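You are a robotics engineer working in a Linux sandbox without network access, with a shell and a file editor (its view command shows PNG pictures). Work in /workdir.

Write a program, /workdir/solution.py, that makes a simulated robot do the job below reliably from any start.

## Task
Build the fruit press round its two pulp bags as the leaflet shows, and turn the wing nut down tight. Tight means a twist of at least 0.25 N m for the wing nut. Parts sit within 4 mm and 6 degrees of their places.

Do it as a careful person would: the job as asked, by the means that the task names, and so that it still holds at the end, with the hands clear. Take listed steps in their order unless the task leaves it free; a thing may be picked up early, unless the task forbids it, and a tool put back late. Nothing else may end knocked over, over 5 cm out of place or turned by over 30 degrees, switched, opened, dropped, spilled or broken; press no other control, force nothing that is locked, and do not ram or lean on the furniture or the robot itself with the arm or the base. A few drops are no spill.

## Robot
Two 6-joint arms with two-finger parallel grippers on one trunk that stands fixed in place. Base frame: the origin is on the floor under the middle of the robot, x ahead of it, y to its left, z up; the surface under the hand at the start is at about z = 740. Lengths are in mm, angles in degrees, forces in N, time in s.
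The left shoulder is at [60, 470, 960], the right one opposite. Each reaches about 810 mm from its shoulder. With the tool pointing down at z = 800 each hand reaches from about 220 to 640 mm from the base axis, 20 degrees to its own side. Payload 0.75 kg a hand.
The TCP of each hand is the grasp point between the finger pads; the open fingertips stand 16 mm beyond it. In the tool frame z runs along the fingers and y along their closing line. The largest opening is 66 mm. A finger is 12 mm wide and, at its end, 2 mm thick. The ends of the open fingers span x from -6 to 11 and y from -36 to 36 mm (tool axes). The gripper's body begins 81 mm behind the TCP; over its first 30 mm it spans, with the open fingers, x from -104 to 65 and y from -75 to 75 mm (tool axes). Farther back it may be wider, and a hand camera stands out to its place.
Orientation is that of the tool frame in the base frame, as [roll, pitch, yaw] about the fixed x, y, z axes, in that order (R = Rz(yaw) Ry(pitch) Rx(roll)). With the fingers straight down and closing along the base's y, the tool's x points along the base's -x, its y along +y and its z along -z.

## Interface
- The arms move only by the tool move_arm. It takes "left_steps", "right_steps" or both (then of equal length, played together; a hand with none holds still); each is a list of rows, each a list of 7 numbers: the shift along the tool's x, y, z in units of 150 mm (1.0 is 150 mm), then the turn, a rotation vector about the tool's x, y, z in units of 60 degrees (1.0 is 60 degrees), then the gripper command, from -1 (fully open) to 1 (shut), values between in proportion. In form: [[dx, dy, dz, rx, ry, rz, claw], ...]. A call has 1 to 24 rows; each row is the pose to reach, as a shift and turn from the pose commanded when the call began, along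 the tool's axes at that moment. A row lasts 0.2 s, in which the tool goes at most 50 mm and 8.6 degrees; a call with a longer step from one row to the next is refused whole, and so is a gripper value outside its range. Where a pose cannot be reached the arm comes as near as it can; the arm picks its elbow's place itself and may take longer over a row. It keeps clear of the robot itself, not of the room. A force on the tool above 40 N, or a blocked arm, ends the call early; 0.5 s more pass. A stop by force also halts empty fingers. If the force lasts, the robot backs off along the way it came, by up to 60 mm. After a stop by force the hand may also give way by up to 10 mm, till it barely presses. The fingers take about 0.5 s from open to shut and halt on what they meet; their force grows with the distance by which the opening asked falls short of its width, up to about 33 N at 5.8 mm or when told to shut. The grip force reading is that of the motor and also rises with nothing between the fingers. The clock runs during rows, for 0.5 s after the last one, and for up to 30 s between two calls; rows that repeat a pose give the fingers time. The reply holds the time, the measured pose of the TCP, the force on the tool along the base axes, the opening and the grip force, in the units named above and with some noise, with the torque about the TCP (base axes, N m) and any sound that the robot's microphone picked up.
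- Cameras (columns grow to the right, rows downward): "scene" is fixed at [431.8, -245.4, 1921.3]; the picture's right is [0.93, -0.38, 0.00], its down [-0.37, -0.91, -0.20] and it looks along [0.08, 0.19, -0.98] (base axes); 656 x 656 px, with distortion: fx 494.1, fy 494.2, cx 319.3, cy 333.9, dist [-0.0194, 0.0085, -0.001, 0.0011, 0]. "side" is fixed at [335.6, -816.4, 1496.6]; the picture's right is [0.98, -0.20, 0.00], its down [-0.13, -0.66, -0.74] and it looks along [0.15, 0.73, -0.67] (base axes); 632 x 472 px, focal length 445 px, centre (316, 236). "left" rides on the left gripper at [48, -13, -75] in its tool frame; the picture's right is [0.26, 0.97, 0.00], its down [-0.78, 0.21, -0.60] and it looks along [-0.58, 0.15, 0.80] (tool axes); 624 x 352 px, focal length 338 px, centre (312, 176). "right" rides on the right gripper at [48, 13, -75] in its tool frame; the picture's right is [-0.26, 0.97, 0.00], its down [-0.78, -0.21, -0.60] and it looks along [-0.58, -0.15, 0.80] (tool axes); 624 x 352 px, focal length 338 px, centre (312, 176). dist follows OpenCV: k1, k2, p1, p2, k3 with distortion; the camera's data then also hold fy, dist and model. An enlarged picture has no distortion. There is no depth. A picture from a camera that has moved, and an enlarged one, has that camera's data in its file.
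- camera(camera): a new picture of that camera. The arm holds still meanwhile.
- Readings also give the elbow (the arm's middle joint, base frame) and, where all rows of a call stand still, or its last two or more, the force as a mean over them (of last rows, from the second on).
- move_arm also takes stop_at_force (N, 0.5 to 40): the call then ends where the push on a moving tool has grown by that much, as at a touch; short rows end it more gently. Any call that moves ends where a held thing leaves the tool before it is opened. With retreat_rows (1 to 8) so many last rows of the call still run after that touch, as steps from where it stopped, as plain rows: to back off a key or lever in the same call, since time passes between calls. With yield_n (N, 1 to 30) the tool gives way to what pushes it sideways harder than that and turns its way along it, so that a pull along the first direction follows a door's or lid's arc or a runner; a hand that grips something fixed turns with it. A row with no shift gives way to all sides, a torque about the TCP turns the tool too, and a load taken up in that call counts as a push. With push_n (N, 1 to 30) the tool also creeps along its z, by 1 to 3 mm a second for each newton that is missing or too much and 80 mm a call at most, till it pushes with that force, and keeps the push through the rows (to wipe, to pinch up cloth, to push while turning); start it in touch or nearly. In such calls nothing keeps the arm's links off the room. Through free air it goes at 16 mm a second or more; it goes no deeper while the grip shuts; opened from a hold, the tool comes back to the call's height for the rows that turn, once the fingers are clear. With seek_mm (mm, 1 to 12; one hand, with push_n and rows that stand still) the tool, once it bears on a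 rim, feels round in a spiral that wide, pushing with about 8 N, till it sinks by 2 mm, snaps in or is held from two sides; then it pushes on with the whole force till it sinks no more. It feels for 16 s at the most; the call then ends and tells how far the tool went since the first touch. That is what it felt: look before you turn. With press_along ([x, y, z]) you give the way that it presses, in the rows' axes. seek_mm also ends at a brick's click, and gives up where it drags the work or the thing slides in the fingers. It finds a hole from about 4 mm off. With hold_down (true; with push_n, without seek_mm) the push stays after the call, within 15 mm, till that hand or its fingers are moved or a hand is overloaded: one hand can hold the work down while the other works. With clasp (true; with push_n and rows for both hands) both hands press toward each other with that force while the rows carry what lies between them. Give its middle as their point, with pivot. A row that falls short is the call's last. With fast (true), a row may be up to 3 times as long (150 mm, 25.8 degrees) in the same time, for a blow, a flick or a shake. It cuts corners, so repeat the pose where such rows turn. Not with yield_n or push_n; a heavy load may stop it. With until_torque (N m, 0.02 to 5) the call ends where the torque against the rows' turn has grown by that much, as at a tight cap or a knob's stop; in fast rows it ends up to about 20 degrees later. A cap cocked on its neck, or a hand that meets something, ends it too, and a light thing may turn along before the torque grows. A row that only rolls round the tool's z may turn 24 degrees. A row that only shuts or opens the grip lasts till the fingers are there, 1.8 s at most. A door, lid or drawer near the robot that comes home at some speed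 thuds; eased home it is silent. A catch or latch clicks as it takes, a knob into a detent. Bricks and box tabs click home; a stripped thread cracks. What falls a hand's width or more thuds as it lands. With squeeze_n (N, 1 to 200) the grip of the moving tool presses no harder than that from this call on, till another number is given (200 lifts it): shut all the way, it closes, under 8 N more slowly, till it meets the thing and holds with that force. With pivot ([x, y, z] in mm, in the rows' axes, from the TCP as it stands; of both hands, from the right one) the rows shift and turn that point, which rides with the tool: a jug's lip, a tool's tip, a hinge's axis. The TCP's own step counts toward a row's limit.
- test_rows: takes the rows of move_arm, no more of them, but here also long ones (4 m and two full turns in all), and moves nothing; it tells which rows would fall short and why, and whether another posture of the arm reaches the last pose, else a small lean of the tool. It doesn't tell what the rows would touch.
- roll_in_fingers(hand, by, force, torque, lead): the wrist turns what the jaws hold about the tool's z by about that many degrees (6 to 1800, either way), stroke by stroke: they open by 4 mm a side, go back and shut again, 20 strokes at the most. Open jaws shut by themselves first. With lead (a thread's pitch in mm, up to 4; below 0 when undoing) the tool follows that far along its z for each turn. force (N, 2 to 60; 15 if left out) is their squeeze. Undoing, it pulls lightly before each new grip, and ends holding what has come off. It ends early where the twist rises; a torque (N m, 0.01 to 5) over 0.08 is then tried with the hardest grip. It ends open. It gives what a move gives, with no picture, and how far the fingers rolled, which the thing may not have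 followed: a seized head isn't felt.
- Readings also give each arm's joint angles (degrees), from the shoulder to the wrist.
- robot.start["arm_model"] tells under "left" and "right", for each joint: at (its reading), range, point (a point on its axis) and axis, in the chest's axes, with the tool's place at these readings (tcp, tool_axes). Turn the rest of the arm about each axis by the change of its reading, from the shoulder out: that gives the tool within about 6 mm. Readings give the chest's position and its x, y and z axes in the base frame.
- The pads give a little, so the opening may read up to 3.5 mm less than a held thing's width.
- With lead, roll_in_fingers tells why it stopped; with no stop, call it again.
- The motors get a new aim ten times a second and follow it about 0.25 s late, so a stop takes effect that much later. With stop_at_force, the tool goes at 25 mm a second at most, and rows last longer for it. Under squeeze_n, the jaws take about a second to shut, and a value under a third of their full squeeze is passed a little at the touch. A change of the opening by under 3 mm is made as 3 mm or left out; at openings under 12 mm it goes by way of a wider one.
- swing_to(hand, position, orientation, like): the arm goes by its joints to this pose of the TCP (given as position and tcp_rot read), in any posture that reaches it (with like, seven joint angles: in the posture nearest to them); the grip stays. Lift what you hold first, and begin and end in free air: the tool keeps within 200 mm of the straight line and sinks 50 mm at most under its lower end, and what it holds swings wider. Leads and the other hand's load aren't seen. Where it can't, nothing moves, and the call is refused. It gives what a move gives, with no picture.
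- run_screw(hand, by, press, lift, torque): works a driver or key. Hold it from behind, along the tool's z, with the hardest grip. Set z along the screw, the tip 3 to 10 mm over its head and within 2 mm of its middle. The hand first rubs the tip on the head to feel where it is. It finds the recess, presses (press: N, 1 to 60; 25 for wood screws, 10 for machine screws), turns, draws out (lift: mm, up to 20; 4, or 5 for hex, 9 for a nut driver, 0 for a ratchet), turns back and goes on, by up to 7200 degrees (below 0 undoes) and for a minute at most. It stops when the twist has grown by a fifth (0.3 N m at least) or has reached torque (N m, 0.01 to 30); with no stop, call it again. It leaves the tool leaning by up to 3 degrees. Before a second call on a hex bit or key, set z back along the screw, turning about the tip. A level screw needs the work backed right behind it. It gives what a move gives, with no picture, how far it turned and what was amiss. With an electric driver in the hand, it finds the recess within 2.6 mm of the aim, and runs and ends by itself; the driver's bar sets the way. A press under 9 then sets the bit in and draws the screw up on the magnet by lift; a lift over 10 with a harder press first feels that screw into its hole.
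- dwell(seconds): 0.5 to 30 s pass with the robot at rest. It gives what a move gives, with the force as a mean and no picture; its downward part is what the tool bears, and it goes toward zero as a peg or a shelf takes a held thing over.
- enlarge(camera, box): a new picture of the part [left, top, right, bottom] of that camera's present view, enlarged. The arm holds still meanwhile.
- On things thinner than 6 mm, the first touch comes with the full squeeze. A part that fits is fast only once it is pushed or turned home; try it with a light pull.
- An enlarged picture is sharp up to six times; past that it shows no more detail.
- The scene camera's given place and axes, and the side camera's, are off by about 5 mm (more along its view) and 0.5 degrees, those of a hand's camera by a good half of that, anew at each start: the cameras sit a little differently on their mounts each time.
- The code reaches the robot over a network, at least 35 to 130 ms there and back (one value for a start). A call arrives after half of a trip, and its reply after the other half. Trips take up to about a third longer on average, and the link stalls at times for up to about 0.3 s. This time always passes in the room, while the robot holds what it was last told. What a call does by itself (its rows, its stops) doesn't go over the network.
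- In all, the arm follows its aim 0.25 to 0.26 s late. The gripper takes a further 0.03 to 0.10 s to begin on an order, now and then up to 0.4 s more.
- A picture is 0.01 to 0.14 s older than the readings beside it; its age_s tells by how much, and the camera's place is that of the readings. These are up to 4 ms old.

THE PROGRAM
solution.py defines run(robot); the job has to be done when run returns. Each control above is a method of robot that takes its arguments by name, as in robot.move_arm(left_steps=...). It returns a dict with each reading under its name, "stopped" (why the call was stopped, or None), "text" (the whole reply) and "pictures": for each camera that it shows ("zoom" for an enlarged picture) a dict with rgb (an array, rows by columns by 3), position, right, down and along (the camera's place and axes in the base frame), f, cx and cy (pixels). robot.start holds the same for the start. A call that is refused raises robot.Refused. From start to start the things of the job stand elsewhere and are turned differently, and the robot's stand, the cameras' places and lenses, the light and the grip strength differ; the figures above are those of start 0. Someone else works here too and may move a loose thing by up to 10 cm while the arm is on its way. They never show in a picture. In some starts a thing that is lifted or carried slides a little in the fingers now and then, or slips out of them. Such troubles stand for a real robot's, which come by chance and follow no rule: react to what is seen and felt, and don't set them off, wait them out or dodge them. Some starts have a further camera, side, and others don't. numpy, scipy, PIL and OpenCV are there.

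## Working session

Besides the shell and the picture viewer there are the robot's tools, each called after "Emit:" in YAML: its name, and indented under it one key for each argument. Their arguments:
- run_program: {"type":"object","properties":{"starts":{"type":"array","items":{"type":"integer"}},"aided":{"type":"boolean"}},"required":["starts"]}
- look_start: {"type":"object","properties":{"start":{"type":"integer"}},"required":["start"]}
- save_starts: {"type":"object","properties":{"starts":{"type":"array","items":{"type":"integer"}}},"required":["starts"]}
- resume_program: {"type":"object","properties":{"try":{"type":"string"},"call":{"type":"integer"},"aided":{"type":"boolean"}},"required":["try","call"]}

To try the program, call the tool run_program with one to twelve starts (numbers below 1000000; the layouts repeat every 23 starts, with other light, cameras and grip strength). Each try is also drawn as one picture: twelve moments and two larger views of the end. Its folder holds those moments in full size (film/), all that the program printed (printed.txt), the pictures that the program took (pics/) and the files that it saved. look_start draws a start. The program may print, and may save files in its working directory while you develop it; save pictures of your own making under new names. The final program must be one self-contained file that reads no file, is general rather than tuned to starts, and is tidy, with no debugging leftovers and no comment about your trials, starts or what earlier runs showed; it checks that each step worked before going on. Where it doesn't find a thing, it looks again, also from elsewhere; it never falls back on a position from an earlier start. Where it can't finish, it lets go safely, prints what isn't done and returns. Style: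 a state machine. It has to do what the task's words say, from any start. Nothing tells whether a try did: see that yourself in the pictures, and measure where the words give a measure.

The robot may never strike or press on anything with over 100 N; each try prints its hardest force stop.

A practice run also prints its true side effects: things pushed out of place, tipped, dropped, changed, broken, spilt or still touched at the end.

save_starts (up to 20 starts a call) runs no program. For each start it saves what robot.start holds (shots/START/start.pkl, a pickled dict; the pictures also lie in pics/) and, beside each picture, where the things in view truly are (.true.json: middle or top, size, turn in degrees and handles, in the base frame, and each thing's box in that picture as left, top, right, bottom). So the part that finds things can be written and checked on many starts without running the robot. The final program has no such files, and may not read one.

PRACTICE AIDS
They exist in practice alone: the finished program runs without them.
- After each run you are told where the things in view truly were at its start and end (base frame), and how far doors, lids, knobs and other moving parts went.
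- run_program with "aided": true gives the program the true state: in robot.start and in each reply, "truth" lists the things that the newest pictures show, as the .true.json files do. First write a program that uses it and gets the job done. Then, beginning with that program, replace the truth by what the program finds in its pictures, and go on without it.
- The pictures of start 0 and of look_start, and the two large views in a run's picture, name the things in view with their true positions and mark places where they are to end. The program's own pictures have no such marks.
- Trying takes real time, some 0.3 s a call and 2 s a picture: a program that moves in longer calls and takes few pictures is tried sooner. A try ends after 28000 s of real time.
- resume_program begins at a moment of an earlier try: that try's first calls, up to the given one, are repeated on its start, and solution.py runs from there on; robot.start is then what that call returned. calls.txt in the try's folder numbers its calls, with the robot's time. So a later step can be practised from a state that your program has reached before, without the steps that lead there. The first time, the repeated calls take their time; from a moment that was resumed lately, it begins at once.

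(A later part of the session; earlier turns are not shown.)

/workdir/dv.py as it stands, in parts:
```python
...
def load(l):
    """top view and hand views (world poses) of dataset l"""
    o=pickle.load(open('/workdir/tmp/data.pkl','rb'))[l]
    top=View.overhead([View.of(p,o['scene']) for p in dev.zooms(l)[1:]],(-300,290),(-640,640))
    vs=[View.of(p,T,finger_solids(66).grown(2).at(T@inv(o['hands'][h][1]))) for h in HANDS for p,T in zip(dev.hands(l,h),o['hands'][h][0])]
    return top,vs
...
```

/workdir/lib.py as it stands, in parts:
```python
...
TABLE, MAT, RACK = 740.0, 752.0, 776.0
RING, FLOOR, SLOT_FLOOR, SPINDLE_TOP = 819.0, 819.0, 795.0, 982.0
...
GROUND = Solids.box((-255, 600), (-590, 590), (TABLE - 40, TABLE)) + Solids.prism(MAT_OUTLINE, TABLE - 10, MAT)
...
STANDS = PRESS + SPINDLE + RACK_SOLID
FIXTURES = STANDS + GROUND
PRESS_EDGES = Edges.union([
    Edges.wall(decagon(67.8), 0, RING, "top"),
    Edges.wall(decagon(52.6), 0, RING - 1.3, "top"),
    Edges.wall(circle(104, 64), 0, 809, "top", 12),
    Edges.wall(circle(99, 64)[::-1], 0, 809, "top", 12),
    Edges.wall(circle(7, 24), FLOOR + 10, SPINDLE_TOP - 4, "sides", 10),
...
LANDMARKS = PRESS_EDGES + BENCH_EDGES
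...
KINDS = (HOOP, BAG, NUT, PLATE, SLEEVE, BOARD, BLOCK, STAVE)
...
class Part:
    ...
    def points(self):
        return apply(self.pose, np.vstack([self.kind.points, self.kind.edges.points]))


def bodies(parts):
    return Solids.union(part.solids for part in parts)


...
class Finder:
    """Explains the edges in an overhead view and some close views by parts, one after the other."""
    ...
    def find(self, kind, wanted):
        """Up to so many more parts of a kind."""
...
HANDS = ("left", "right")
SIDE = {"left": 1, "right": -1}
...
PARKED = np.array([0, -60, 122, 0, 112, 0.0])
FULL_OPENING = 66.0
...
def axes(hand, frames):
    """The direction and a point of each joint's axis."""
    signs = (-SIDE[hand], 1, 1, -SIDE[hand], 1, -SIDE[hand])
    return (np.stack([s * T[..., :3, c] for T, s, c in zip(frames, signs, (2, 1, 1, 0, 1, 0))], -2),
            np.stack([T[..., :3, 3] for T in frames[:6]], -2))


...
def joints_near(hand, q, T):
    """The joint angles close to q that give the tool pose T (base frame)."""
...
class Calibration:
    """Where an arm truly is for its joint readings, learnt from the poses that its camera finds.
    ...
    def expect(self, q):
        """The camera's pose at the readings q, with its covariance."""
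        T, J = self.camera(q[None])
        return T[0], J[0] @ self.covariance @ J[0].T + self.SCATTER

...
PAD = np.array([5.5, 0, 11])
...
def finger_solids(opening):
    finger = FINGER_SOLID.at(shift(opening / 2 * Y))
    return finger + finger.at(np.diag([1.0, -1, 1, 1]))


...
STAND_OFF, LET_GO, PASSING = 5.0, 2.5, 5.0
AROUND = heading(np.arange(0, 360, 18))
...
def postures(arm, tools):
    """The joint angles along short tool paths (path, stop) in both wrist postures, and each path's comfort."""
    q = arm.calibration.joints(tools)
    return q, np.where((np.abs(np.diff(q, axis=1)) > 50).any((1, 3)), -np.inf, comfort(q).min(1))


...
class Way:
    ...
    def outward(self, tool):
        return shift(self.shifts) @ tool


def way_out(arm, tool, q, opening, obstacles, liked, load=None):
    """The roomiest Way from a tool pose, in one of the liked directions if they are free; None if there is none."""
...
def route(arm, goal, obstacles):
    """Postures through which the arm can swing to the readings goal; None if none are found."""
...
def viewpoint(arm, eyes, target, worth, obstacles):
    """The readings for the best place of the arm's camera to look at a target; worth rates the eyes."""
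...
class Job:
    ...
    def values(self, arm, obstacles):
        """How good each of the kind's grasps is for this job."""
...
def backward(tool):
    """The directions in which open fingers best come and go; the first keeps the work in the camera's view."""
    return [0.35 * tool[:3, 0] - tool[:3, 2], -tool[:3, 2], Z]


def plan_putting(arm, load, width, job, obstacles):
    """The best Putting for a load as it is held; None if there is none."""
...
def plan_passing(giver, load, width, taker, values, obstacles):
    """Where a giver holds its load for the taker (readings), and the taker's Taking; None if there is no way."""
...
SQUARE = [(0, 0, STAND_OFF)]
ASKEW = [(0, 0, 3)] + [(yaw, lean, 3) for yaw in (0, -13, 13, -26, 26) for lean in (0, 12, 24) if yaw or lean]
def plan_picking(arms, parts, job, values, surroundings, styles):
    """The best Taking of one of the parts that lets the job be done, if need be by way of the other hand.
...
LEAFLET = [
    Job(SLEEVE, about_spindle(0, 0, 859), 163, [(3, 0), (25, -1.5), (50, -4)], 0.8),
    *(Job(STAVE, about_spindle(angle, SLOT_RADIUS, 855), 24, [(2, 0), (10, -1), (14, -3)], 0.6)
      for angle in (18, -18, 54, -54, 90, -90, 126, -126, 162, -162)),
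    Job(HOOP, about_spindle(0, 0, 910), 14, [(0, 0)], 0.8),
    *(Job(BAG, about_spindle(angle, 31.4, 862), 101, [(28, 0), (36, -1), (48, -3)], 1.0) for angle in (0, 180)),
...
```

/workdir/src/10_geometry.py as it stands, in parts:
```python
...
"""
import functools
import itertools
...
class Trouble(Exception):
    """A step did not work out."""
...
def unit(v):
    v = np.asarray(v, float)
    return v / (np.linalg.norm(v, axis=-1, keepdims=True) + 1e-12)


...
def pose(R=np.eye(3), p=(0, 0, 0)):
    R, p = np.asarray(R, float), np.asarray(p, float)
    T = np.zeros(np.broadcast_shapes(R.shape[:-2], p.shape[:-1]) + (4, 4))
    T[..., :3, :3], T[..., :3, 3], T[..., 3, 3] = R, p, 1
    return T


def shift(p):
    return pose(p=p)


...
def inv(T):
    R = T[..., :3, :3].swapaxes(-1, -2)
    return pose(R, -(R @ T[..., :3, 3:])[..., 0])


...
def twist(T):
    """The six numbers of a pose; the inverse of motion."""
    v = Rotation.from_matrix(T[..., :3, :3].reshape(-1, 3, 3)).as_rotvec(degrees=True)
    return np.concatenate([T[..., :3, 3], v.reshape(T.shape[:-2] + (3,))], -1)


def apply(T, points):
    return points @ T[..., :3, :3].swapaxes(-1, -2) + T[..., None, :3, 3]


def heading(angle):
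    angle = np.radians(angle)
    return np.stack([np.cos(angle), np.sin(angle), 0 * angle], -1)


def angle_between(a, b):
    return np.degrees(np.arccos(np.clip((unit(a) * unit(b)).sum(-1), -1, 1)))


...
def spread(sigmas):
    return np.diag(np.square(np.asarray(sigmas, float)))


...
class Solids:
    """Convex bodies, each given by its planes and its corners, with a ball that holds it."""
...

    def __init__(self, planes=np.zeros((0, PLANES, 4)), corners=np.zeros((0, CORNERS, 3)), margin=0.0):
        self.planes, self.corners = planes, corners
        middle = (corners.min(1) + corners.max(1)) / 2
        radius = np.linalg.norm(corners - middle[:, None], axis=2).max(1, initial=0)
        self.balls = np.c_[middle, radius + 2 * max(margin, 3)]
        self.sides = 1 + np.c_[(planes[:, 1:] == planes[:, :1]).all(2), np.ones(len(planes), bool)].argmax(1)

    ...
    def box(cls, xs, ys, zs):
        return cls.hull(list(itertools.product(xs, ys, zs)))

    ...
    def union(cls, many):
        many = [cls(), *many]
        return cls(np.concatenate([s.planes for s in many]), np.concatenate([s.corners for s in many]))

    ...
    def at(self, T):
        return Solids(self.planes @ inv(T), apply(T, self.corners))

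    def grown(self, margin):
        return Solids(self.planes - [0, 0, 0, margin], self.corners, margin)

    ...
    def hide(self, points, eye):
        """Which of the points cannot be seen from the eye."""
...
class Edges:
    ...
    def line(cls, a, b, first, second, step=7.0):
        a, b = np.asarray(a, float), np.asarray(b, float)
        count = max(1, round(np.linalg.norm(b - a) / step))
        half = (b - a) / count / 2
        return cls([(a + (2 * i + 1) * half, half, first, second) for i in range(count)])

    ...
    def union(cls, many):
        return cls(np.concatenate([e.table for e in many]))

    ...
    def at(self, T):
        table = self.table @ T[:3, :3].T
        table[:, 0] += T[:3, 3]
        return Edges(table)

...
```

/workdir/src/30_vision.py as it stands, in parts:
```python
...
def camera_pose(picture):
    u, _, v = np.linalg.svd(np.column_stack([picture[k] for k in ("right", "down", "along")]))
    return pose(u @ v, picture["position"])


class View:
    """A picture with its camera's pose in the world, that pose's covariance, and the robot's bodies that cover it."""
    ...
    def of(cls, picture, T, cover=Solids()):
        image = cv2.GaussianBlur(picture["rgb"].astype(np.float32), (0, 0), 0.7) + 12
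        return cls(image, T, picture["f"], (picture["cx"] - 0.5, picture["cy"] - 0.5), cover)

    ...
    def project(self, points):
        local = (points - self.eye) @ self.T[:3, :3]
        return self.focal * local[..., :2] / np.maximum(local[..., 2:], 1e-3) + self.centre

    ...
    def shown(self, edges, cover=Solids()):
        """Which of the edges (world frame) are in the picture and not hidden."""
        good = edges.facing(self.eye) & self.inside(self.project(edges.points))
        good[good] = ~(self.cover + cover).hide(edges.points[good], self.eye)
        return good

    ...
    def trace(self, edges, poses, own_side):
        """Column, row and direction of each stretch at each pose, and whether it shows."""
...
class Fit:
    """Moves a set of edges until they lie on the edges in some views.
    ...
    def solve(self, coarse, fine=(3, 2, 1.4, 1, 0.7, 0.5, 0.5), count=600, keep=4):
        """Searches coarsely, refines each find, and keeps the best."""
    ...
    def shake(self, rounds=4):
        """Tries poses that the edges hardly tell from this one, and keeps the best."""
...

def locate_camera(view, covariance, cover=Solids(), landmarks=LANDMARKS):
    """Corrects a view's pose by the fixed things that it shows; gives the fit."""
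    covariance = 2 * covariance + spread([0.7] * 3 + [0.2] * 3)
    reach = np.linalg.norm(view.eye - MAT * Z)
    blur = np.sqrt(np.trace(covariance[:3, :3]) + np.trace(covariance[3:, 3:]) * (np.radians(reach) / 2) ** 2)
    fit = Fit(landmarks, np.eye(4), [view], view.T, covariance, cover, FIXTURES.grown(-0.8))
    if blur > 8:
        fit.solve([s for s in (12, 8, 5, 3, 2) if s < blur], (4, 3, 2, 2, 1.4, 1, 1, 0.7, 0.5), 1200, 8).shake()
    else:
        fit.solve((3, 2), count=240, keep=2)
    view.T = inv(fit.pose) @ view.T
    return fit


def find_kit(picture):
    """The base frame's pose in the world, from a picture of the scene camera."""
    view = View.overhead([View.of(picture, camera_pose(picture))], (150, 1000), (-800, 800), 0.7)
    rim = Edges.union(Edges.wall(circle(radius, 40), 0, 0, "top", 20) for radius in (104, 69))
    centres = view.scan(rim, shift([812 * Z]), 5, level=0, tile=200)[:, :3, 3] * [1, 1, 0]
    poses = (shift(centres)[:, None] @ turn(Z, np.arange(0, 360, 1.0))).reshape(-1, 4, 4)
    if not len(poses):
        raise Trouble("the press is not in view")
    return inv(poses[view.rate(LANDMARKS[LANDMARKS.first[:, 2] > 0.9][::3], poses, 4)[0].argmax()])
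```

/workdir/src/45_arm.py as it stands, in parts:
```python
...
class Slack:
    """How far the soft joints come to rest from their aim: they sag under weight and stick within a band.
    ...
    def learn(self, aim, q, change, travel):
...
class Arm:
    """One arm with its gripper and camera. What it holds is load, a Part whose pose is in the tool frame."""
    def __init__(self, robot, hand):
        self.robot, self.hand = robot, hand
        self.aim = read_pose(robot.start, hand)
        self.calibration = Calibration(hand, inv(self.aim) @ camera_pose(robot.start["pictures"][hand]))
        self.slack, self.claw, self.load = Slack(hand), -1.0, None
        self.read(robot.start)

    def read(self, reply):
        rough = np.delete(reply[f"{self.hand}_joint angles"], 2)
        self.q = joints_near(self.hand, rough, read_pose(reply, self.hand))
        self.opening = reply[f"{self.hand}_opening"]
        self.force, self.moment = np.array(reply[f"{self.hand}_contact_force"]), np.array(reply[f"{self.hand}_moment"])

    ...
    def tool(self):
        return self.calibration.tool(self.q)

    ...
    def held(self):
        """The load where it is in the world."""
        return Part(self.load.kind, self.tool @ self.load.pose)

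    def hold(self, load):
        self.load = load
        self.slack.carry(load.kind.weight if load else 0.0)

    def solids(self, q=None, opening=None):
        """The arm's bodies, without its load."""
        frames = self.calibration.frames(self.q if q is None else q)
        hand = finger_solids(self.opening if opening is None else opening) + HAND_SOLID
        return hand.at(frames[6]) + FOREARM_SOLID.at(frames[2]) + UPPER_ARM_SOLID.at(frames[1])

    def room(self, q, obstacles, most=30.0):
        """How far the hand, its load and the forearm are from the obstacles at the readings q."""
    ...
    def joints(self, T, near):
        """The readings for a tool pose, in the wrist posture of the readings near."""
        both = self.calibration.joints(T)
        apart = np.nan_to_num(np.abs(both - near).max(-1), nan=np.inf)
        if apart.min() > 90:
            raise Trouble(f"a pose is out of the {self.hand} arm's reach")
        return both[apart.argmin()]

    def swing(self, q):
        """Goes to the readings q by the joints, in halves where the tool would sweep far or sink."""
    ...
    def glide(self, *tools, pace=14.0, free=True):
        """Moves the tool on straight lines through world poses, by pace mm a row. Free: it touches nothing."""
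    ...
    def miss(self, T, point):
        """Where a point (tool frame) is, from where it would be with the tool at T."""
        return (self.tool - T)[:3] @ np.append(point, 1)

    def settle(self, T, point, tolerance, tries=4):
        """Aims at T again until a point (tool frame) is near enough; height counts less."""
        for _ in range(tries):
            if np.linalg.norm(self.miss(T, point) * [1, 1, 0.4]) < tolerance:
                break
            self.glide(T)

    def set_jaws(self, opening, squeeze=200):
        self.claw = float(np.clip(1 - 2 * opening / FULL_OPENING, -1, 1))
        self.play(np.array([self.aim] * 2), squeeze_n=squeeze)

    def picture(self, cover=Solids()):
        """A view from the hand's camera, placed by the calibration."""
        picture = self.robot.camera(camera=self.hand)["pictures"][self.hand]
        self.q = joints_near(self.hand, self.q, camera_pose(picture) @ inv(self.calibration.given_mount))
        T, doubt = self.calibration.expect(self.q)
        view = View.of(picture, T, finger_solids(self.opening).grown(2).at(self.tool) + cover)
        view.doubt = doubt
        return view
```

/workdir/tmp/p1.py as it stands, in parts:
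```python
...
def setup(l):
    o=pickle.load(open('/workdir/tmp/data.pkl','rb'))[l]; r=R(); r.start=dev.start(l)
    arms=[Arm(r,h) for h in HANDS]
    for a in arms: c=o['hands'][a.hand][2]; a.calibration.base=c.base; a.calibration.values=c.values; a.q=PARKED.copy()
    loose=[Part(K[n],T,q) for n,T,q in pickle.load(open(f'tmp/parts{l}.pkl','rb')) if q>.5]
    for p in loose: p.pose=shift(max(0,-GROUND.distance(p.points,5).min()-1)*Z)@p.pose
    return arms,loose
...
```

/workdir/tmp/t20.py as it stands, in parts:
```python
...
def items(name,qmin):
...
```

```bash
cd /workdir; ./py - <<'E'
s=open('src/30_vision.py').read()
a=s.index('def locate_camera'); b=s.index('def find_kit')
s=s[:a]+'''def locate_camera(view, cover=Solids()):
    """Corrects a view's pose by the fixed things that it shows; gives the fit, or None if it is not clear."""
    doubt, view.doubt = view.doubt, np.zeros((6, 6))
    covariance = 2 * doubt + spread([0.7] * 3 + [0.2] * 3)
    reach = np.linalg.norm(view.eye - MAT * Z)
    blur = np.sqrt(np.trace(covariance[:3, :3]) + np.trace(covariance[3:, 3:]) * (np.radians(reach) / 2) ** 2)
    fit = Fit(LANDMARKS, np.eye(4), [view], view.T, covariance, cover, FIXTURES.grown(-0.8))
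    if blur > 8:
        fit.solve([s for s in (12, 8, 5, 3, 2) if s < blur], (4, 3, 2, 2, 1.4, 1, 1, 0.7, 0.5), 1200, 8).shake()
    else:
        fit.solve((3, 2), count=240, keep=2)
    if fit.quality < 0.6 or fit.count < 25:
        view.doubt = doubt
        return None
    view.T, view.doubt = inv(fit.pose) @ view.T, fit.doubt
    return fit


'''+s[b:]
open('src/30_vision.py','w').write(s)
s=open('src/45_arm.py').read()
a=s.index('    def picture(self')
s=s[:a]+'''    def picture(self, cover=Solids()):
        """A view from the hand's camera, placed by the calibration."""
        picture = self.robot.camera(camera=self.hand)["pictures"][self.hand]
        self.q = joints_near(self.hand, self.q, camera_pose(picture) @ inv(self.calibration.given_mount))
        view = View.of(picture, np.eye(4))
        view.q, view.opening, view.others = self.q, self.opening, cover
        return self.place(view)

    def place(self, view):
        """Gives one of this arm's views the pose that the calibration expects."""
        view.T, view.doubt = self.calibration.expect(view.q)
        view.cover = finger_solids(view.opening).grown(2).at(self.calibration.tool(view.q)) + view.others
        return view

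    def calibrate(self, view, cover):
        """Learns from the fixed things in one of this arm's views; tells whether it showed them clearly."""
        fit = locate_camera(self.place(view), cover)
        if fit:
            self.calibration.learn(view.q, view.T, fit.information)
            view.cover = finger_solids(view.opening).grown(2).at(view.T @ inv(self.calibration.mount)) + view.others
        return fit is not None
'''
s=s.replace('''        self.slack, self.claw, self.load = Slack(hand), -1.0, None''','''        self.slack, self.claw, self.load, self.width = Slack(hand), -1.0, None, 0.0''')
open('src/45_arm.py','w').write(s)
E
cat > src/60_cell.py <<'E'


# ---------------------------------------------------------------- the bench as the robot knows it

# Where the left camera looks at the bench from, and at what (base frame); the right one mirrors it.
LOOKOUTS = np.array([
    [(400, 170, 1090), (540, 20, 800)], [(500, 270, 1050), (540, 50, 790)], [(300, 120, 1030), (470, 40, 780)],
    [(400, 290, 1050), (370, 100, 755)], [(330, 260, 1050), (400, 420, 755)], [(470, 330, 1050), (610, 450, 755)],
    [(540, 400, 1030), (630, 220, 755)]], float)
UNKNOWN = Solids.box((-300, 400), (-620, 620), (TABLE, 890))


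class Cell:
    """The two arms, the scene camera, and the parts that lie loose or are built in."""

    def __init__(self, robot):
        self.robot, self.arms = robot, [Arm(robot, hand) for hand in HANDS]
        self.loose, self.built, self.scene = [], [], None

    def other(self, arm):
        return self.arms[arm is self.arms[0]]

    def obstacles(self, but=None):
        return STANDS + bodies(part for part in self.loose + self.built if part is not but)

    # Moving

    def go(self, arm, q, extra=Solids()):
        """Swings an arm to the readings q, clear of everything; tells whether there was a way."""
        other = self.other(arm)
        stops = route(arm, q, self.obstacles() + GROUND + extra + other.solids() + bodies([other.held] * bool(other.load)))
        for stop in stops or []:
            arm.swing(stop)
        return stops is not None

    def park(self, arm, extra=Solids()):
        if np.abs(arm.q - PARKED).max() > 4 and not self.go(arm, PARKED, extra):
            raise Trouble(f"the {arm.hand} arm has no way back")

    def travel(self, arm, q, later=(), extra=Solids()):
        """Swings an arm to the readings q; parks the other if it is in the way of this or of later postures."""
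        other = self.other(arm)
        if arm.room(np.array([q, *later]), other.solids()).min() < 25 or not self.go(arm, q, extra):
            self.park(other, extra)
            if not self.go(arm, q, extra):
                raise Trouble(f"the {arm.hand} arm finds no way to its work")

    # Looking

    def zoom(self, point, half, cover=Solids()):
        """An enlarged view from the scene camera that reaches half mm to each side of a point."""
        whole = self.robot.start["pictures"]["scene"]
        local = apply(inv(self.scene), point[None])[0] / [1, 1, whole["f"]]
        half, size = half / local[2], np.array(whole["rgb"].shape[1::-1])
        middle = np.clip(local[:2] / local[2] + (whole["cx"], whole["cy"]), half, size - half)
        picture = self.robot.enlarge(camera="scene", box=[*map(float, middle - half), *map(float, middle + half)])
        view = View.of(picture["pictures"]["zoom"], self.scene, cover)
        view.doubt = spread([0.6, 0.6, 1.5, 0.03, 0.03, 0.1])
        return view

    def find_press(self):
        """Clears the view and sets up the world frame."""
        for arm in self.arms:
            arm.swing(PARKED)
        height, width = self.robot.start["pictures"]["scene"]["rgb"].shape[:2]
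        picture = self.robot.enlarge(camera="scene", box=[0, 0, width, height])["pictures"]["zoom"]
        base = find_kit(picture)
        self.scene = base @ camera_pose(picture)
        for arm in self.arms:
            arm.calibration.base = base

    def overhead(self):
        tiles = [self.zoom(np.array([x, y, MAT]), 205) for y in (-420, -140, 140, 420) for x in (-130, 120)]
        top = View.overhead(tiles, (-300, 290), (-640, 640))
        before, top.doubt = top.T, spread([12, 12, 8, 0.5, 0.5, 0.6])
        if not locate_camera(top, bodies(self.built)):
            raise Trouble("the scene camera does not show the press clearly")
        self.scene = top.T @ inv(before) @ self.scene
        return top

    def look_round(self, arm, offset):
        """Views of the arm's half of the bench; each calibrates the arm further."""
        views, missed = [], []
        near = np.array(list(itertools.product((0, -35, -70), (0, 35, -35), (0, -30))), float)
        for eye, target in apply(arm.calibration.base, (LOOKOUTS + [offset, 0 * offset]) * [1, SIDE[arm.hand], 1]):
            q = viewpoint(arm, eye + near, target, lambda place: -np.linalg.norm(place - eye) / 25, self.obstacles() + UNKNOWN)
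            if q is not None and self.go(arm, q, UNKNOWN):
                arm.glide(arm.calibration.tool(q) @ shift(4 * Z))
                views.append(arm.picture())
                missed += [views[-1]] * (not arm.calibrate(views[-1], bodies(self.built)))
        self.park(arm, UNKNOWN)
        for view in missed:
            arm.calibrate(view, bodies(self.built))
        if len(arm.calibration.sightings) < 3:
            raise Trouble(f"the {arm.hand} camera does not show the press clearly")
        return views

    def survey(self, offset):
        """Finds all the loose parts anew; offset shifts the places that the hands look from."""
        for arm in self.arms:
            self.park(arm)
        top = self.overhead()
        views = [view for arm in self.arms for view in self.look_round(arm, offset)]
        finder = Finder(top, views, self.built)
        self.loose = [part for kind in KINDS
                      for part in finder.find(kind, kind.count - sum(part.kind is kind for part in self.built))]

    def watch(self, arm, points, cover, keep_off):
        """Brings an arm's camera to where it sees most of some points, well clear of keep_off."""
        target, elevations = points.mean(0), np.radians([25, 40, 55, 70])
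        ways = (AROUND[:, None] * np.cos(elevations)[:, None] + np.outer(np.sin(elevations), Z)).reshape(-1, 3)

        def worth(eye):
            return (12 * (1 - cover.hide(points, eye).mean()) - np.linalg.norm(eye - target) / 40
                    - 4 * abs(unit(eye - target)[2] - 0.7))

        q = viewpoint(arm, target + np.vstack([200 * ways, 260 * ways, 330 * ways]), target, worth, self.obstacles() + keep_off)
        if q is not None:
            arm.set_jaws(FULL_OPENING)
            if self.go(arm, q):
                arm.glide(arm.calibration.tool(q) @ shift(3 * Z))

    def press_views(self, part):
        """Views of a part at the press from all cameras that face it, placed by the fixed things in them."""
        cover, views = bodies(self.built + [part]), []
        for arm in self.arms:
            camera = arm.tool @ arm.calibration.mount
            if angle_between(camera[:3, 2], part.middle - camera[:3, 3]) < 60 and arm.q[1] > PARKED[1] + 5:
                views.append(arm.picture(self.other(arm).solids()))
                arm.calibrate(views[-1], cover)
        robot = Solids.union(arm.solids() for arm in self.arms).grown(2)
        if robot.hide(apply(part.pose, part.kind.outline), self.scene[:3, 3]).mean() < 0.85:
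            views.append(self.zoom((part.middle + RING * Z) / 2, 125, robot))
            locate_camera(views[-1], cover)
        return views

    def measure(self, part, views, frame, sigmas, cover, coarse=(4, 3, 2)):
        """The part as the views show it; beforehand it is known to within sigmas along a frame's axes."""
        kind = part.kind
        fit = Fit(kind.edges, part.pose, views, frame, spread(sigmas), cover, kind.core).solve(coarse, count=240, keep=3)
        return Part(kind, fit.pose, fit.quality)
E
cat > src/70_skills.py <<'E'


# ---------------------------------------------------------------- handling parts

CLEAR_FIT = 0.42


def holds(arm):
    """Whether the jaws stand as wide as the part that they should hold."""
    return -6 < arm.opening - arm.width < 9


def check_hold(arm):
    if not holds(arm):
        kind = arm.load.kind
        arm.hold(None)
        raise Trouble(f"the {kind.name} is not in the {arm.hand} hand")


def take(cell, taking, cover):
    """From the outer end of its way in, an arm closes in on the part, looking as it goes, and grips it."""
    arm, part, views = taking.arm, taking.part, []
    guess, obstacles = Part(part.kind, part.pose), cell.obstacles(part)
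    for offset in taking.way.shifts[::-1]:
        arm.glide(shift(offset) @ taking.tool)
        views.append(arm.picture(cover))
        views[-1].doubt = Calibration.SCATTER
        seen = cell.measure(guess, views, shift(guess.middle), (4, 4, 3, 4, 4, 4), obstacles, (6, 4, 3, 2))
        if seen.quality < CLEAR_FIT:
            raise Trouble(f"the {part.kind.name} is not where it was")
        part.pose = guess.pose = seen.pose
    arm.glide(taking.tool, pace=10)
    arm.settle(taking.tool, PAD, 1.5, 2)
    grasp = inv(part.pose) @ arm.tool
    arm.set_jaws(0)
    arm.width = taking.width
    arm.hold(Part(part.kind, inv(grasp)))
    check_hold(arm)


def look_in_hand(cell, arm, grasp, cover=Solids()):
    """Finds how the load sits in the jaws, which may have squared it to a grasp."""
    view = arm.picture(cover)
    view.doubt = np.zeros((6, 6))
    guesses = [arm.held, Part(arm.load.kind, arm.tool @ inv(grasp))]
    seen = max((cell.measure(guess, [view], arm.tool @ shift(PAD), (2.5, 1.5, 2.5, 3, 5, 3), Solids()) for guess in guesses),
               key=lambda part: part.quality)
    arm.load.pose = inv(arm.tool) @ (seen if seen.quality > CLEAR_FIT else guesses[1]).pose


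def back_off(cell, arm, liked, extra=Solids()):
    """Moves an arm, with its load, out of a tight spot."""
    way = way_out(arm, arm.tool, arm.q, arm.opening, cell.obstacles() + extra, liked, arm.load)
    arm.glide(*(way.outward(arm.tool) if way else [shift(50 * unit(liked[0])) @ arm.tool]))


def pick(cell, taking):
    arm = taking.arm
    arm.set_jaws(taking.opening)
    cell.travel(arm, taking.way.q[-1], taking.way.q)
    take(cell, taking, cell.other(arm).solids())
    cell.loose.remove(taking.part)
    back_off(cell, arm, [Z])
    check_hold(arm)
    look_in_hand(cell, arm, taking.grasp)


def hand_over(cell, giver, q, taking):
    """The giver holds its load out at the readings q, and the other arm takes it."""
    taker = taking.arm
    if giver.room(q, taker.solids()) < 25:
        cell.park(taker)
    cell.travel(giver, q)
    giver.glide(giver.calibration.tool(q))
    check_hold(giver)
    taking.part.pose = giver.held.pose
    taker.set_jaws(taking.opening)
    if not cell.go(taker, taking.way.q[-1]):
        raise Trouble(f"the {taker.hand} arm finds no way to the other hand")
    take(cell, taking, giver.solids())
    giver.hold(None)
    giver.set_jaws(giver.width + 2 * STAND_OFF)
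    back_off(cell, giver, backward(giver.tool)[1:], taker.solids() + taker.held.solids)
    check_hold(taker)
    taker.glide(taker.tool)
    look_in_hand(cell, taker, taking.grasp, giver.solids())


def measure_load(cell, arm, sigmas):
    """Finds the load next to the press, so that the arm's readings tell where it is."""
    check_hold(arm)
    views = cell.press_views(arm.held)
    seen = cell.measure(arm.held, views, arm.tool @ shift(PAD), sigmas, STANDS + bodies(cell.built))
    if seen.quality < CLEAR_FIT:
        raise Trouble(f"the {seen.kind.name} does not show clearly in the hand")
    arm.load.pose = inv(arm.tool) @ seen.pose


def put(cell, arm, job, putting):
    """Sets the load into its place, trying again where it catches, and lets it go."""
    kind, other = job.kind, cell.other(arm)

    def tool_at(height, offset=0.0):
        return shift(height * Z + offset) @ putting.goal @ inv(arm.load.pose)

    sweep = [*putting.way_in.q, *putting.way_back.q]
    poised = Part(kind, shift(job.poised * Z) @ putting.goal)
    cell.travel(arm, putting.way_in.q[-1], sweep)
    edges = apply(poised.pose, kind.edges.points)
    cell.watch(other, edges[np.argsort(edges[:, 2])[:2 * len(edges) // 3]][::2],
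               STANDS + bodies(cell.built) + arm.solids(arm.joints(tool_at(job.poised), sweep[0])),
               Solids.union(arm.solids(q) for q in sweep) + poised.solids + arm.held.solids)
    arm.glide(tool_at(job.poised + 4, putting.way_in.shifts[1]))
    measure_load(cell, arm, (2.5, 2.5, 2.5, 2, 3, 2))
    arm.glide(tool_at(job.poised + 4, putting.way_in.shifts[0]), tool_at(job.poised + 4))
    foot = inv(putting.goal)[:3, :3] @ Z * -np.ptp(apply(putting.goal, kind.corners)[:, 2]) / 2
    for attempt in range(6):
        measure_load(cell, arm, (1.5, 1.5, 1.5, 1.5, 2, 1.5))
        dither = 0.4 * max(attempt - 1, 0) * heading(137 * attempt)
        arm.glide(tool_at(job.poised, dither))
        arm.settle(tool_at(job.poised, dither), apply(arm.load.pose, foot[None])[0], job.play)
        first = max(job.entry - 12, putting.drop)
        for height in np.linspace(first, putting.drop, 1 + int(np.ceil((first - putting.drop) / 45))):
            arm.glide(tool_at(height, dither), pace=7, free=False)
            caught = arm.miss(tool_at(height), PAD)[2] > 5
            if caught:
                break
        if not caught:
            break
        arm.glide(tool_at(job.poised + 4), free=False)
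    else:
        raise Trouble(f"the {kind.name} does not go into its place")
    arm.hold(None)
    arm.set_jaws(arm.width + 2 * LET_GO)
    arm.glide(*putting.way_back.outward(arm.tool))


def inspect(cell, job, goal):
    """The part as it sits near its goal."""
    part = Part(job.kind, goal)
    return cell.measure(part, cell.press_views(part), shift(part.middle), (3, 3, 5, 3, 3, 4), STANDS + bodies(cell.built),
                        (6, 4, 3, 2))
E
cat > src/80_machine.py <<'E'


# ---------------------------------------------------------------- the state machine

class State(enum.Enum):
    START, SURVEY, CHOOSE, PICK, CARRY, HAND_OVER, PUT, CHECK, RECOVER, FINISH, END = range(11)


class Builder:
    """Works through the leaflet. Each state is a method that returns the next state."""

    def __init__(self, robot):
        self.cell, self.jobs = Cell(robot), list(LEAFLET)
        self.arm = self.plan = self.values = None
        self.surveys = self.passes = self.troubles = 0

    @property
    def job(self):
        return self.jobs[0]

    def run(self, state=State.START):
        while state is not State.END:
            try:
                state = getattr(self, state.name.lower())()
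            except Trouble as trouble:
                print(f"{state.name}: {trouble}")
                self.troubles += 1
                state = State.END if state is State.FINISH else State.RECOVER if self.troubles < 8 else State.FINISH

    def start(self):
        self.cell.find_press()
        return State.SURVEY

    def survey(self):
        self.cell.survey(30 * heading(137 * self.surveys) * bool(self.surveys))
        self.surveys += 1
        return State.CHOOSE

    def choose(self):
        cell, job = self.cell, self.job
        parts = [part for part in cell.loose if part.kind is job.kind]
        if not parts:
            raise Trouble(f"no {job.kind.name} is in view")
        self.values = {arm: job.values(arm, cell.obstacles()) for arm in cell.arms}
        self.plan = (plan_picking(cell.arms, parts, job, self.values, cell.obstacles, SQUARE)
                     or plan_picking(cell.arms, parts, job, self.values, cell.obstacles, ASKEW))
        if not self.plan:
            raise Trouble(f"no {job.kind.name} can be taken")
        return State.PICK

    def pick(self):
        self.arm, self.passes = self.plan.arm, 0
        pick(self.cell, self.plan)
        return State.CARRY

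    def carry(self):
        arm, other, obstacles = self.arm, self.cell.other(self.arm), self.cell.obstacles()
        self.plan = plan_putting(arm, arm.load, arm.width, self.job, obstacles)
        if not self.passes and (not self.plan or self.plan.score < self.values[other].max() - PASSING - 2):
            passing = plan_passing(arm, arm.load, arm.width, other, self.values[other], obstacles)
            if passing:
                self.plan = passing
                return State.HAND_OVER
        if not self.plan:
            raise Trouble(f"the {self.job.kind.name} cannot be set down as it is held")
        return State.PUT

    def hand_over(self):
        self.passes += 1
        hand_over(self.cell, self.arm, *self.plan)
        self.arm = self.cell.other(self.arm)
        return State.CARRY

    def put(self):
        put(self.cell, self.arm, self.job, self.plan)
        return State.CHECK

    def check(self):
        seen = inspect(self.cell, self.job, self.plan.goal)
        self.cell.built.append(Part(self.job.kind, self.plan.goal))
        self.jobs.pop(0)
        return State.CHOOSE if self.jobs else State.FINISH

    def recover(self):
        for arm in self.cell.arms:
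            if arm.load:
                return State.FINISH
            if arm.room(arm.q, self.cell.obstacles() + GROUND) < 15:
                arm.set_jaws(max(arm.opening, arm.width + 2 * LET_GO))
                back_off(self.cell, arm, backward(arm.tool))
        return State.SURVEY

    def finish(self):
        for arm in self.cell.arms:
            if not arm.load:
                self.cell.park(arm)
        print("not done: " + ", ".join(job.kind.name for job in self.jobs) if self.jobs else "the press is built")
        return State.END


def run(robot):
    Builder(robot).run()
E
sed -i 's/^import functools/import enum\nimport functools/' src/10_geometry.py
cat > devlog.py <<'E'


# ======================================================================== development only
import pickle, time, os, traceback, sys
np.set_printoptions(precision=1, suppress=True, linewidth=250)
class D: log=None; pics=0; time=0; calls=0; servo=[]; n=0; fits=[]; robot=None; states={}
def LOG(*a):
    if D.log is None: D.log=open('log.txt','w',buffering=1)
    print(f'{D.time:6.1f} c{D.calls} cpu{time.process_time():.0f}',*a,file=D.log)
class Spy:
    def __init__(s,r): s.r=r; s.start=r.start; s.Refused=r.Refused
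    def __getattr__(s,name):
        f=getattr(s.r,name)
        def g(**k):
            D.calls+=1; r=f(**k); D.time=r.get('time',D.time); D.reply=r
            if name in('camera','enlarge'):
                D.pics+=1
                for p in r['pictures'].values(): p['index']=D.pics
            elif r.get('stopped'): LOG('STOPPED',name,r['stopped'])
            return r
        return g
def wrap(owner,name,after=None,before=None):
    f=owner[name] if isinstance(owner,dict) else getattr(owner,name)
    def g(*a,**k):
        b=before(*a,**k) if before else None
        r=f(*a,**k)
        if after: after(r,b,*a,**k)
        return r
    if isinstance(owner,dict): owner[name]=g
    else: setattr(owner,name,g)
_of=View.of.__func__
def _of2(cls,picture,*a,**k):
    v=_of(cls,picture,*a,**k); v.index=picture.get('index'); return v
View.of=classmethod(_of2)
def tile(view,part,guess,cover,size=300):
    d=np.linalg.norm(part.middle-view.eye); radius=np.linalg.norm(part.kind.corners,axis=1).max()+18
    k=max(size/(2*radius*view.focal/d),size/view.size[0]); c=np.clip(view.project(part.middle),np.minimum(size/2/k,view.size/2),np.maximum(view.size-size/2/k,view.size/2))
    M=np.array([[k,0,size/2-k*c[0]],[0,k,size/2-k*c[1]]])
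    im=cv2.warpAffine((255*(np.clip(view.image[...,::-1]-12,0,255)/255)**.75).astype(np.uint8),M,(size,size))
    e=part.kind.edges.at(part.pose); L=PRESS_EDGES
    for e,col,cv in ((e,(0,255,0),cover+part.kind.core.at(part.pose)),(L,(255,128,0),cover.grown(-1)+part.solids)):
        e=e[view.shown(e,cv)]
        for a,b in zip(view.project(e.points-.4*e.halves),view.project(e.points+.4*e.halves)):
            cv2.line(im,tuple(((M@[*a,1])*16).astype(int).tolist()),tuple(((M@[*b,1])*16).astype(int).tolist()),col,1,cv2.LINE_AA,4)
    cv2.putText(im,f'{D.n}/{getattr(view,"index","")} q{part.quality:.2f}',(3,14),0,.45,(255,255,255),1)
    return im
def _measured(r,b,cell,part,views,frame,sigmas,cover,*a):
    D.n+=1; who=sys._getframe(2).f_code.co_name
    LOG(f'  fit{D.n} {who} {part.kind.name} q{r.quality:.2f} views',[getattr(v,'index',None) for v in views],'d',twist(inv(frame)@r.pose@inv(part.pose)@frame),'at',r.middle)
    os.makedirs('fits',exist_ok=True)
    if views: cv2.imwrite(f'fits/{D.n:03d}.jpg',np.hstack([tile(v,r,part,cover) for v in views]),[1,88])
    D.fits.append(dict(n=D.n,who=who,kind=part.kind.name,guess=part.pose,pose=r.pose,q=r.quality,frame=frame,sigmas=sigmas,built=[(p.kind.name,p.pose) for p in cell.built],
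        views=[dict(index=getattr(v,'index',None),T=v.T,doubt=v.doubt,q=getattr(v,'q',None),opening=getattr(v,'opening',None)) for v in views],arms=[(a.q,a.opening,a.tool) for a in cell.arms]))
wrap(Cell,'measure',_measured)
_refine=locate_camera
def _located(r,T0,view,*a):
    LOG(f'    cam {getattr(view,"index","top")}',*((f'q{r.quality:.2f} n{r.count}',r.d[:3],r.d[3:].round(2).tolist()) if r else ['none']))
wrap(globals(),'locate_camera',_located)
def _lag(r,b,slack,aim,q,change,travel): pass
def _glided(r,q0,arm,*tools,**k):
    want=arm.joints(tools[-1],arm.q); aim=joints_near(arm.hand,arm.q,arm.aim)
    D.servo.append(dict(hand=arm.hand,q0=q0,want=want,aim=aim,q=arm.q,weight=arm.slack.weight,kind=arm.load and arm.load.kind.name,free=k.get('free',True),legs=len(tools),time=D.time,state=arm.slack.state.copy(),force=arm.force,op='glide'))
    foot=PAD if not arm.load else apply(arm.load.pose,arm.load.kind.corners)[np.argsort(apply(arm.held.pose,arm.load.kind.corners)[:,2])[:len(arm.load.kind.corners)//2]].mean(0)
    LOG(f'  glide {arm.hand[0]}{"" if k.get("free",True) else "*"} {np.linalg.norm(arm.tool[:3,3]-arm.calibration.tool(q0)[:3,3]):.0f}mm miss',arm.miss(tools[-1],foot),'F',arm.force.round(),f'open {arm.opening}')
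wrap(Arm,'glide',_glided,lambda arm,*a,**k:arm.q.copy())
def _swung(r,q0,arm,q):
    D.servo.append(dict(hand=arm.hand,q0=q0,want=q,aim=joints_near(arm.hand,arm.q,arm.aim),q=arm.q,weight=arm.slack.weight,kind=arm.load and arm.load.kind.name,free=True,time=D.time,op='swing'))
    LOG(f'  swing {arm.hand[0]}',q.round().astype(int),'err',arm.q-q)
wrap(Arm,'swing',_swung,lambda arm,*a:arm.q.copy())
wrap(Arm,'set_jaws',lambda r,b,arm,o,*a,**k:LOG(f'  jaws {arm.hand[0]} {o:.0f} -> {arm.opening} force',D.reply.get(arm.hand+'_finger_force')))
def _surveyed(r,b,cell,*a):
    LOG('survey',' '.join(f'{p.kind.name[:3]}{p.middle.round().astype(int).tolist()}q{p.quality*100:.0f}'.replace(', ',',') for p in cell.loose))
    for a in cell.arms: LOG('cal',a.hand,a.calibration.values[6:12],a.calibration.values[16:])
wrap(Cell,'survey',_surveyed)
def _finder(r,b,f,top,views,parts):
    D.finder=f
wrap(Finder,'__init__',_finder)
def _top(r,b,cell,*a):
    f=D.finder; im=(255*(np.clip(f.top.image[...,::-1]-12,0,255)/255)**.8).astype(np.uint8)
    for p in f.parts:
        e=p.kind.edges.at(p.pose); e=e[f.top.shown(e,p.kind.core.at(p.pose))]
        cv2.polylines(im,f.top.project(e.points[:,None]+e.halves[:,None]*[[.5],[-.5]]).round().astype(np.int32),False,(0,255,0),1)
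    cv2.imwrite(f'survey{D.pics}.jpg',cv2.rotate(im,cv2.ROTATE_90_COUNTERCLOCKWISE))
    pickle.dump(dict(scene=cell.scene,pics=D.pics,built=[(p.kind.name,p.pose) for p in cell.built],loose=[(p.kind.name,p.pose,p.quality) for p in cell.loose],views=[dict(index=v.index,T=v.T,doubt=v.doubt,cover=(v.cover.planes,v.cover.corners)) for v in f.views[1:]]),open(f'survey{D.pics}.pkl','wb')); D.finder=None
wrap(Cell,'survey',_top)
def describe(p):
    if isinstance(p,tuple): return 'pass '+describe(p[1])
    if isinstance(p,Taking): return f'take {p.part.kind.name}{p.part.middle.round()} {p.arm.hand} w{p.width:.0f} pad{apply(p.grasp,PAD[None])[0].round()} dir{p.tool[:3,2].round(2).tolist()} q{p.q.round()} way{p.way.shifts[1].round()} score {p.score:.1f} skew {np.linalg.norm(twist(inv(p.grasp)@p.approach)[3:]):.0f}'
    if isinstance(p,Putting): return f'put {p.goal[:3,3].round()} drop {p.drop} q{p.way_in.q[0].round()} in{p.way_in.shifts.round().tolist()} back{p.way_back.shifts[1].round()} score {p.score:.1f}'
    return str(p)
def snapshot(b):
    c=b.cell; P=lambda ps:[(p.kind.name,p.pose,p.quality) for p in ps]
    return dict(calls=D.calls,left=len(b.jobs),loose=P(c.loose),built=P(c.built),scene=c.scene,whole={k:(v[:,:,:0] if k=='rgb' else v) for k,v in c.robot.start['pictures']['scene'].items()},
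        arms=[dict(aim=a.aim,q=a.q,claw=a.claw,opening=a.opening,width=a.width,cal=dict(a.calibration.__dict__),slack={k:np.copy(v) for k,v in a.slack.__dict__.items() if k!='hand'},load=a.load and P([a.load])[0]) for a in c.arms])
for _s in State:
    if _s is not State.END:
        def _before(b,_s=_s):
            LOG(_s.name,b.jobs and b.job.kind.name,describe(b.plan) if _s.name in('PICK','HAND_OVER','PUT') else '')
            if b.cell.scene is not None: D.states[D.calls,_s.name]=snapshot(b)
        wrap(Builder,_s.name.lower(),None,_before)
_print=print
def print(*a,**k):
    _print(*a,**k)
    if 'file' not in k: LOG('PRINT',*a)
def main(builder): builder.run()
def run(robot):
    try: main(Builder(Spy(robot)))
    except Exception: LOG(traceback.format_exc()); _print(traceback.format_exc()[-600:])
    finally:
        pickle.dump(dict(servo=D.servo,fits=D.fits),open('data.pkl','wb')); pickle.dump(D.states,open('states.pkl','wb'))
        _print(f'time {D.time:.0f} calls {D.calls} pics {D.pics} cpu {time.process_time():.0f}')
E
```

```text
(no output)
```

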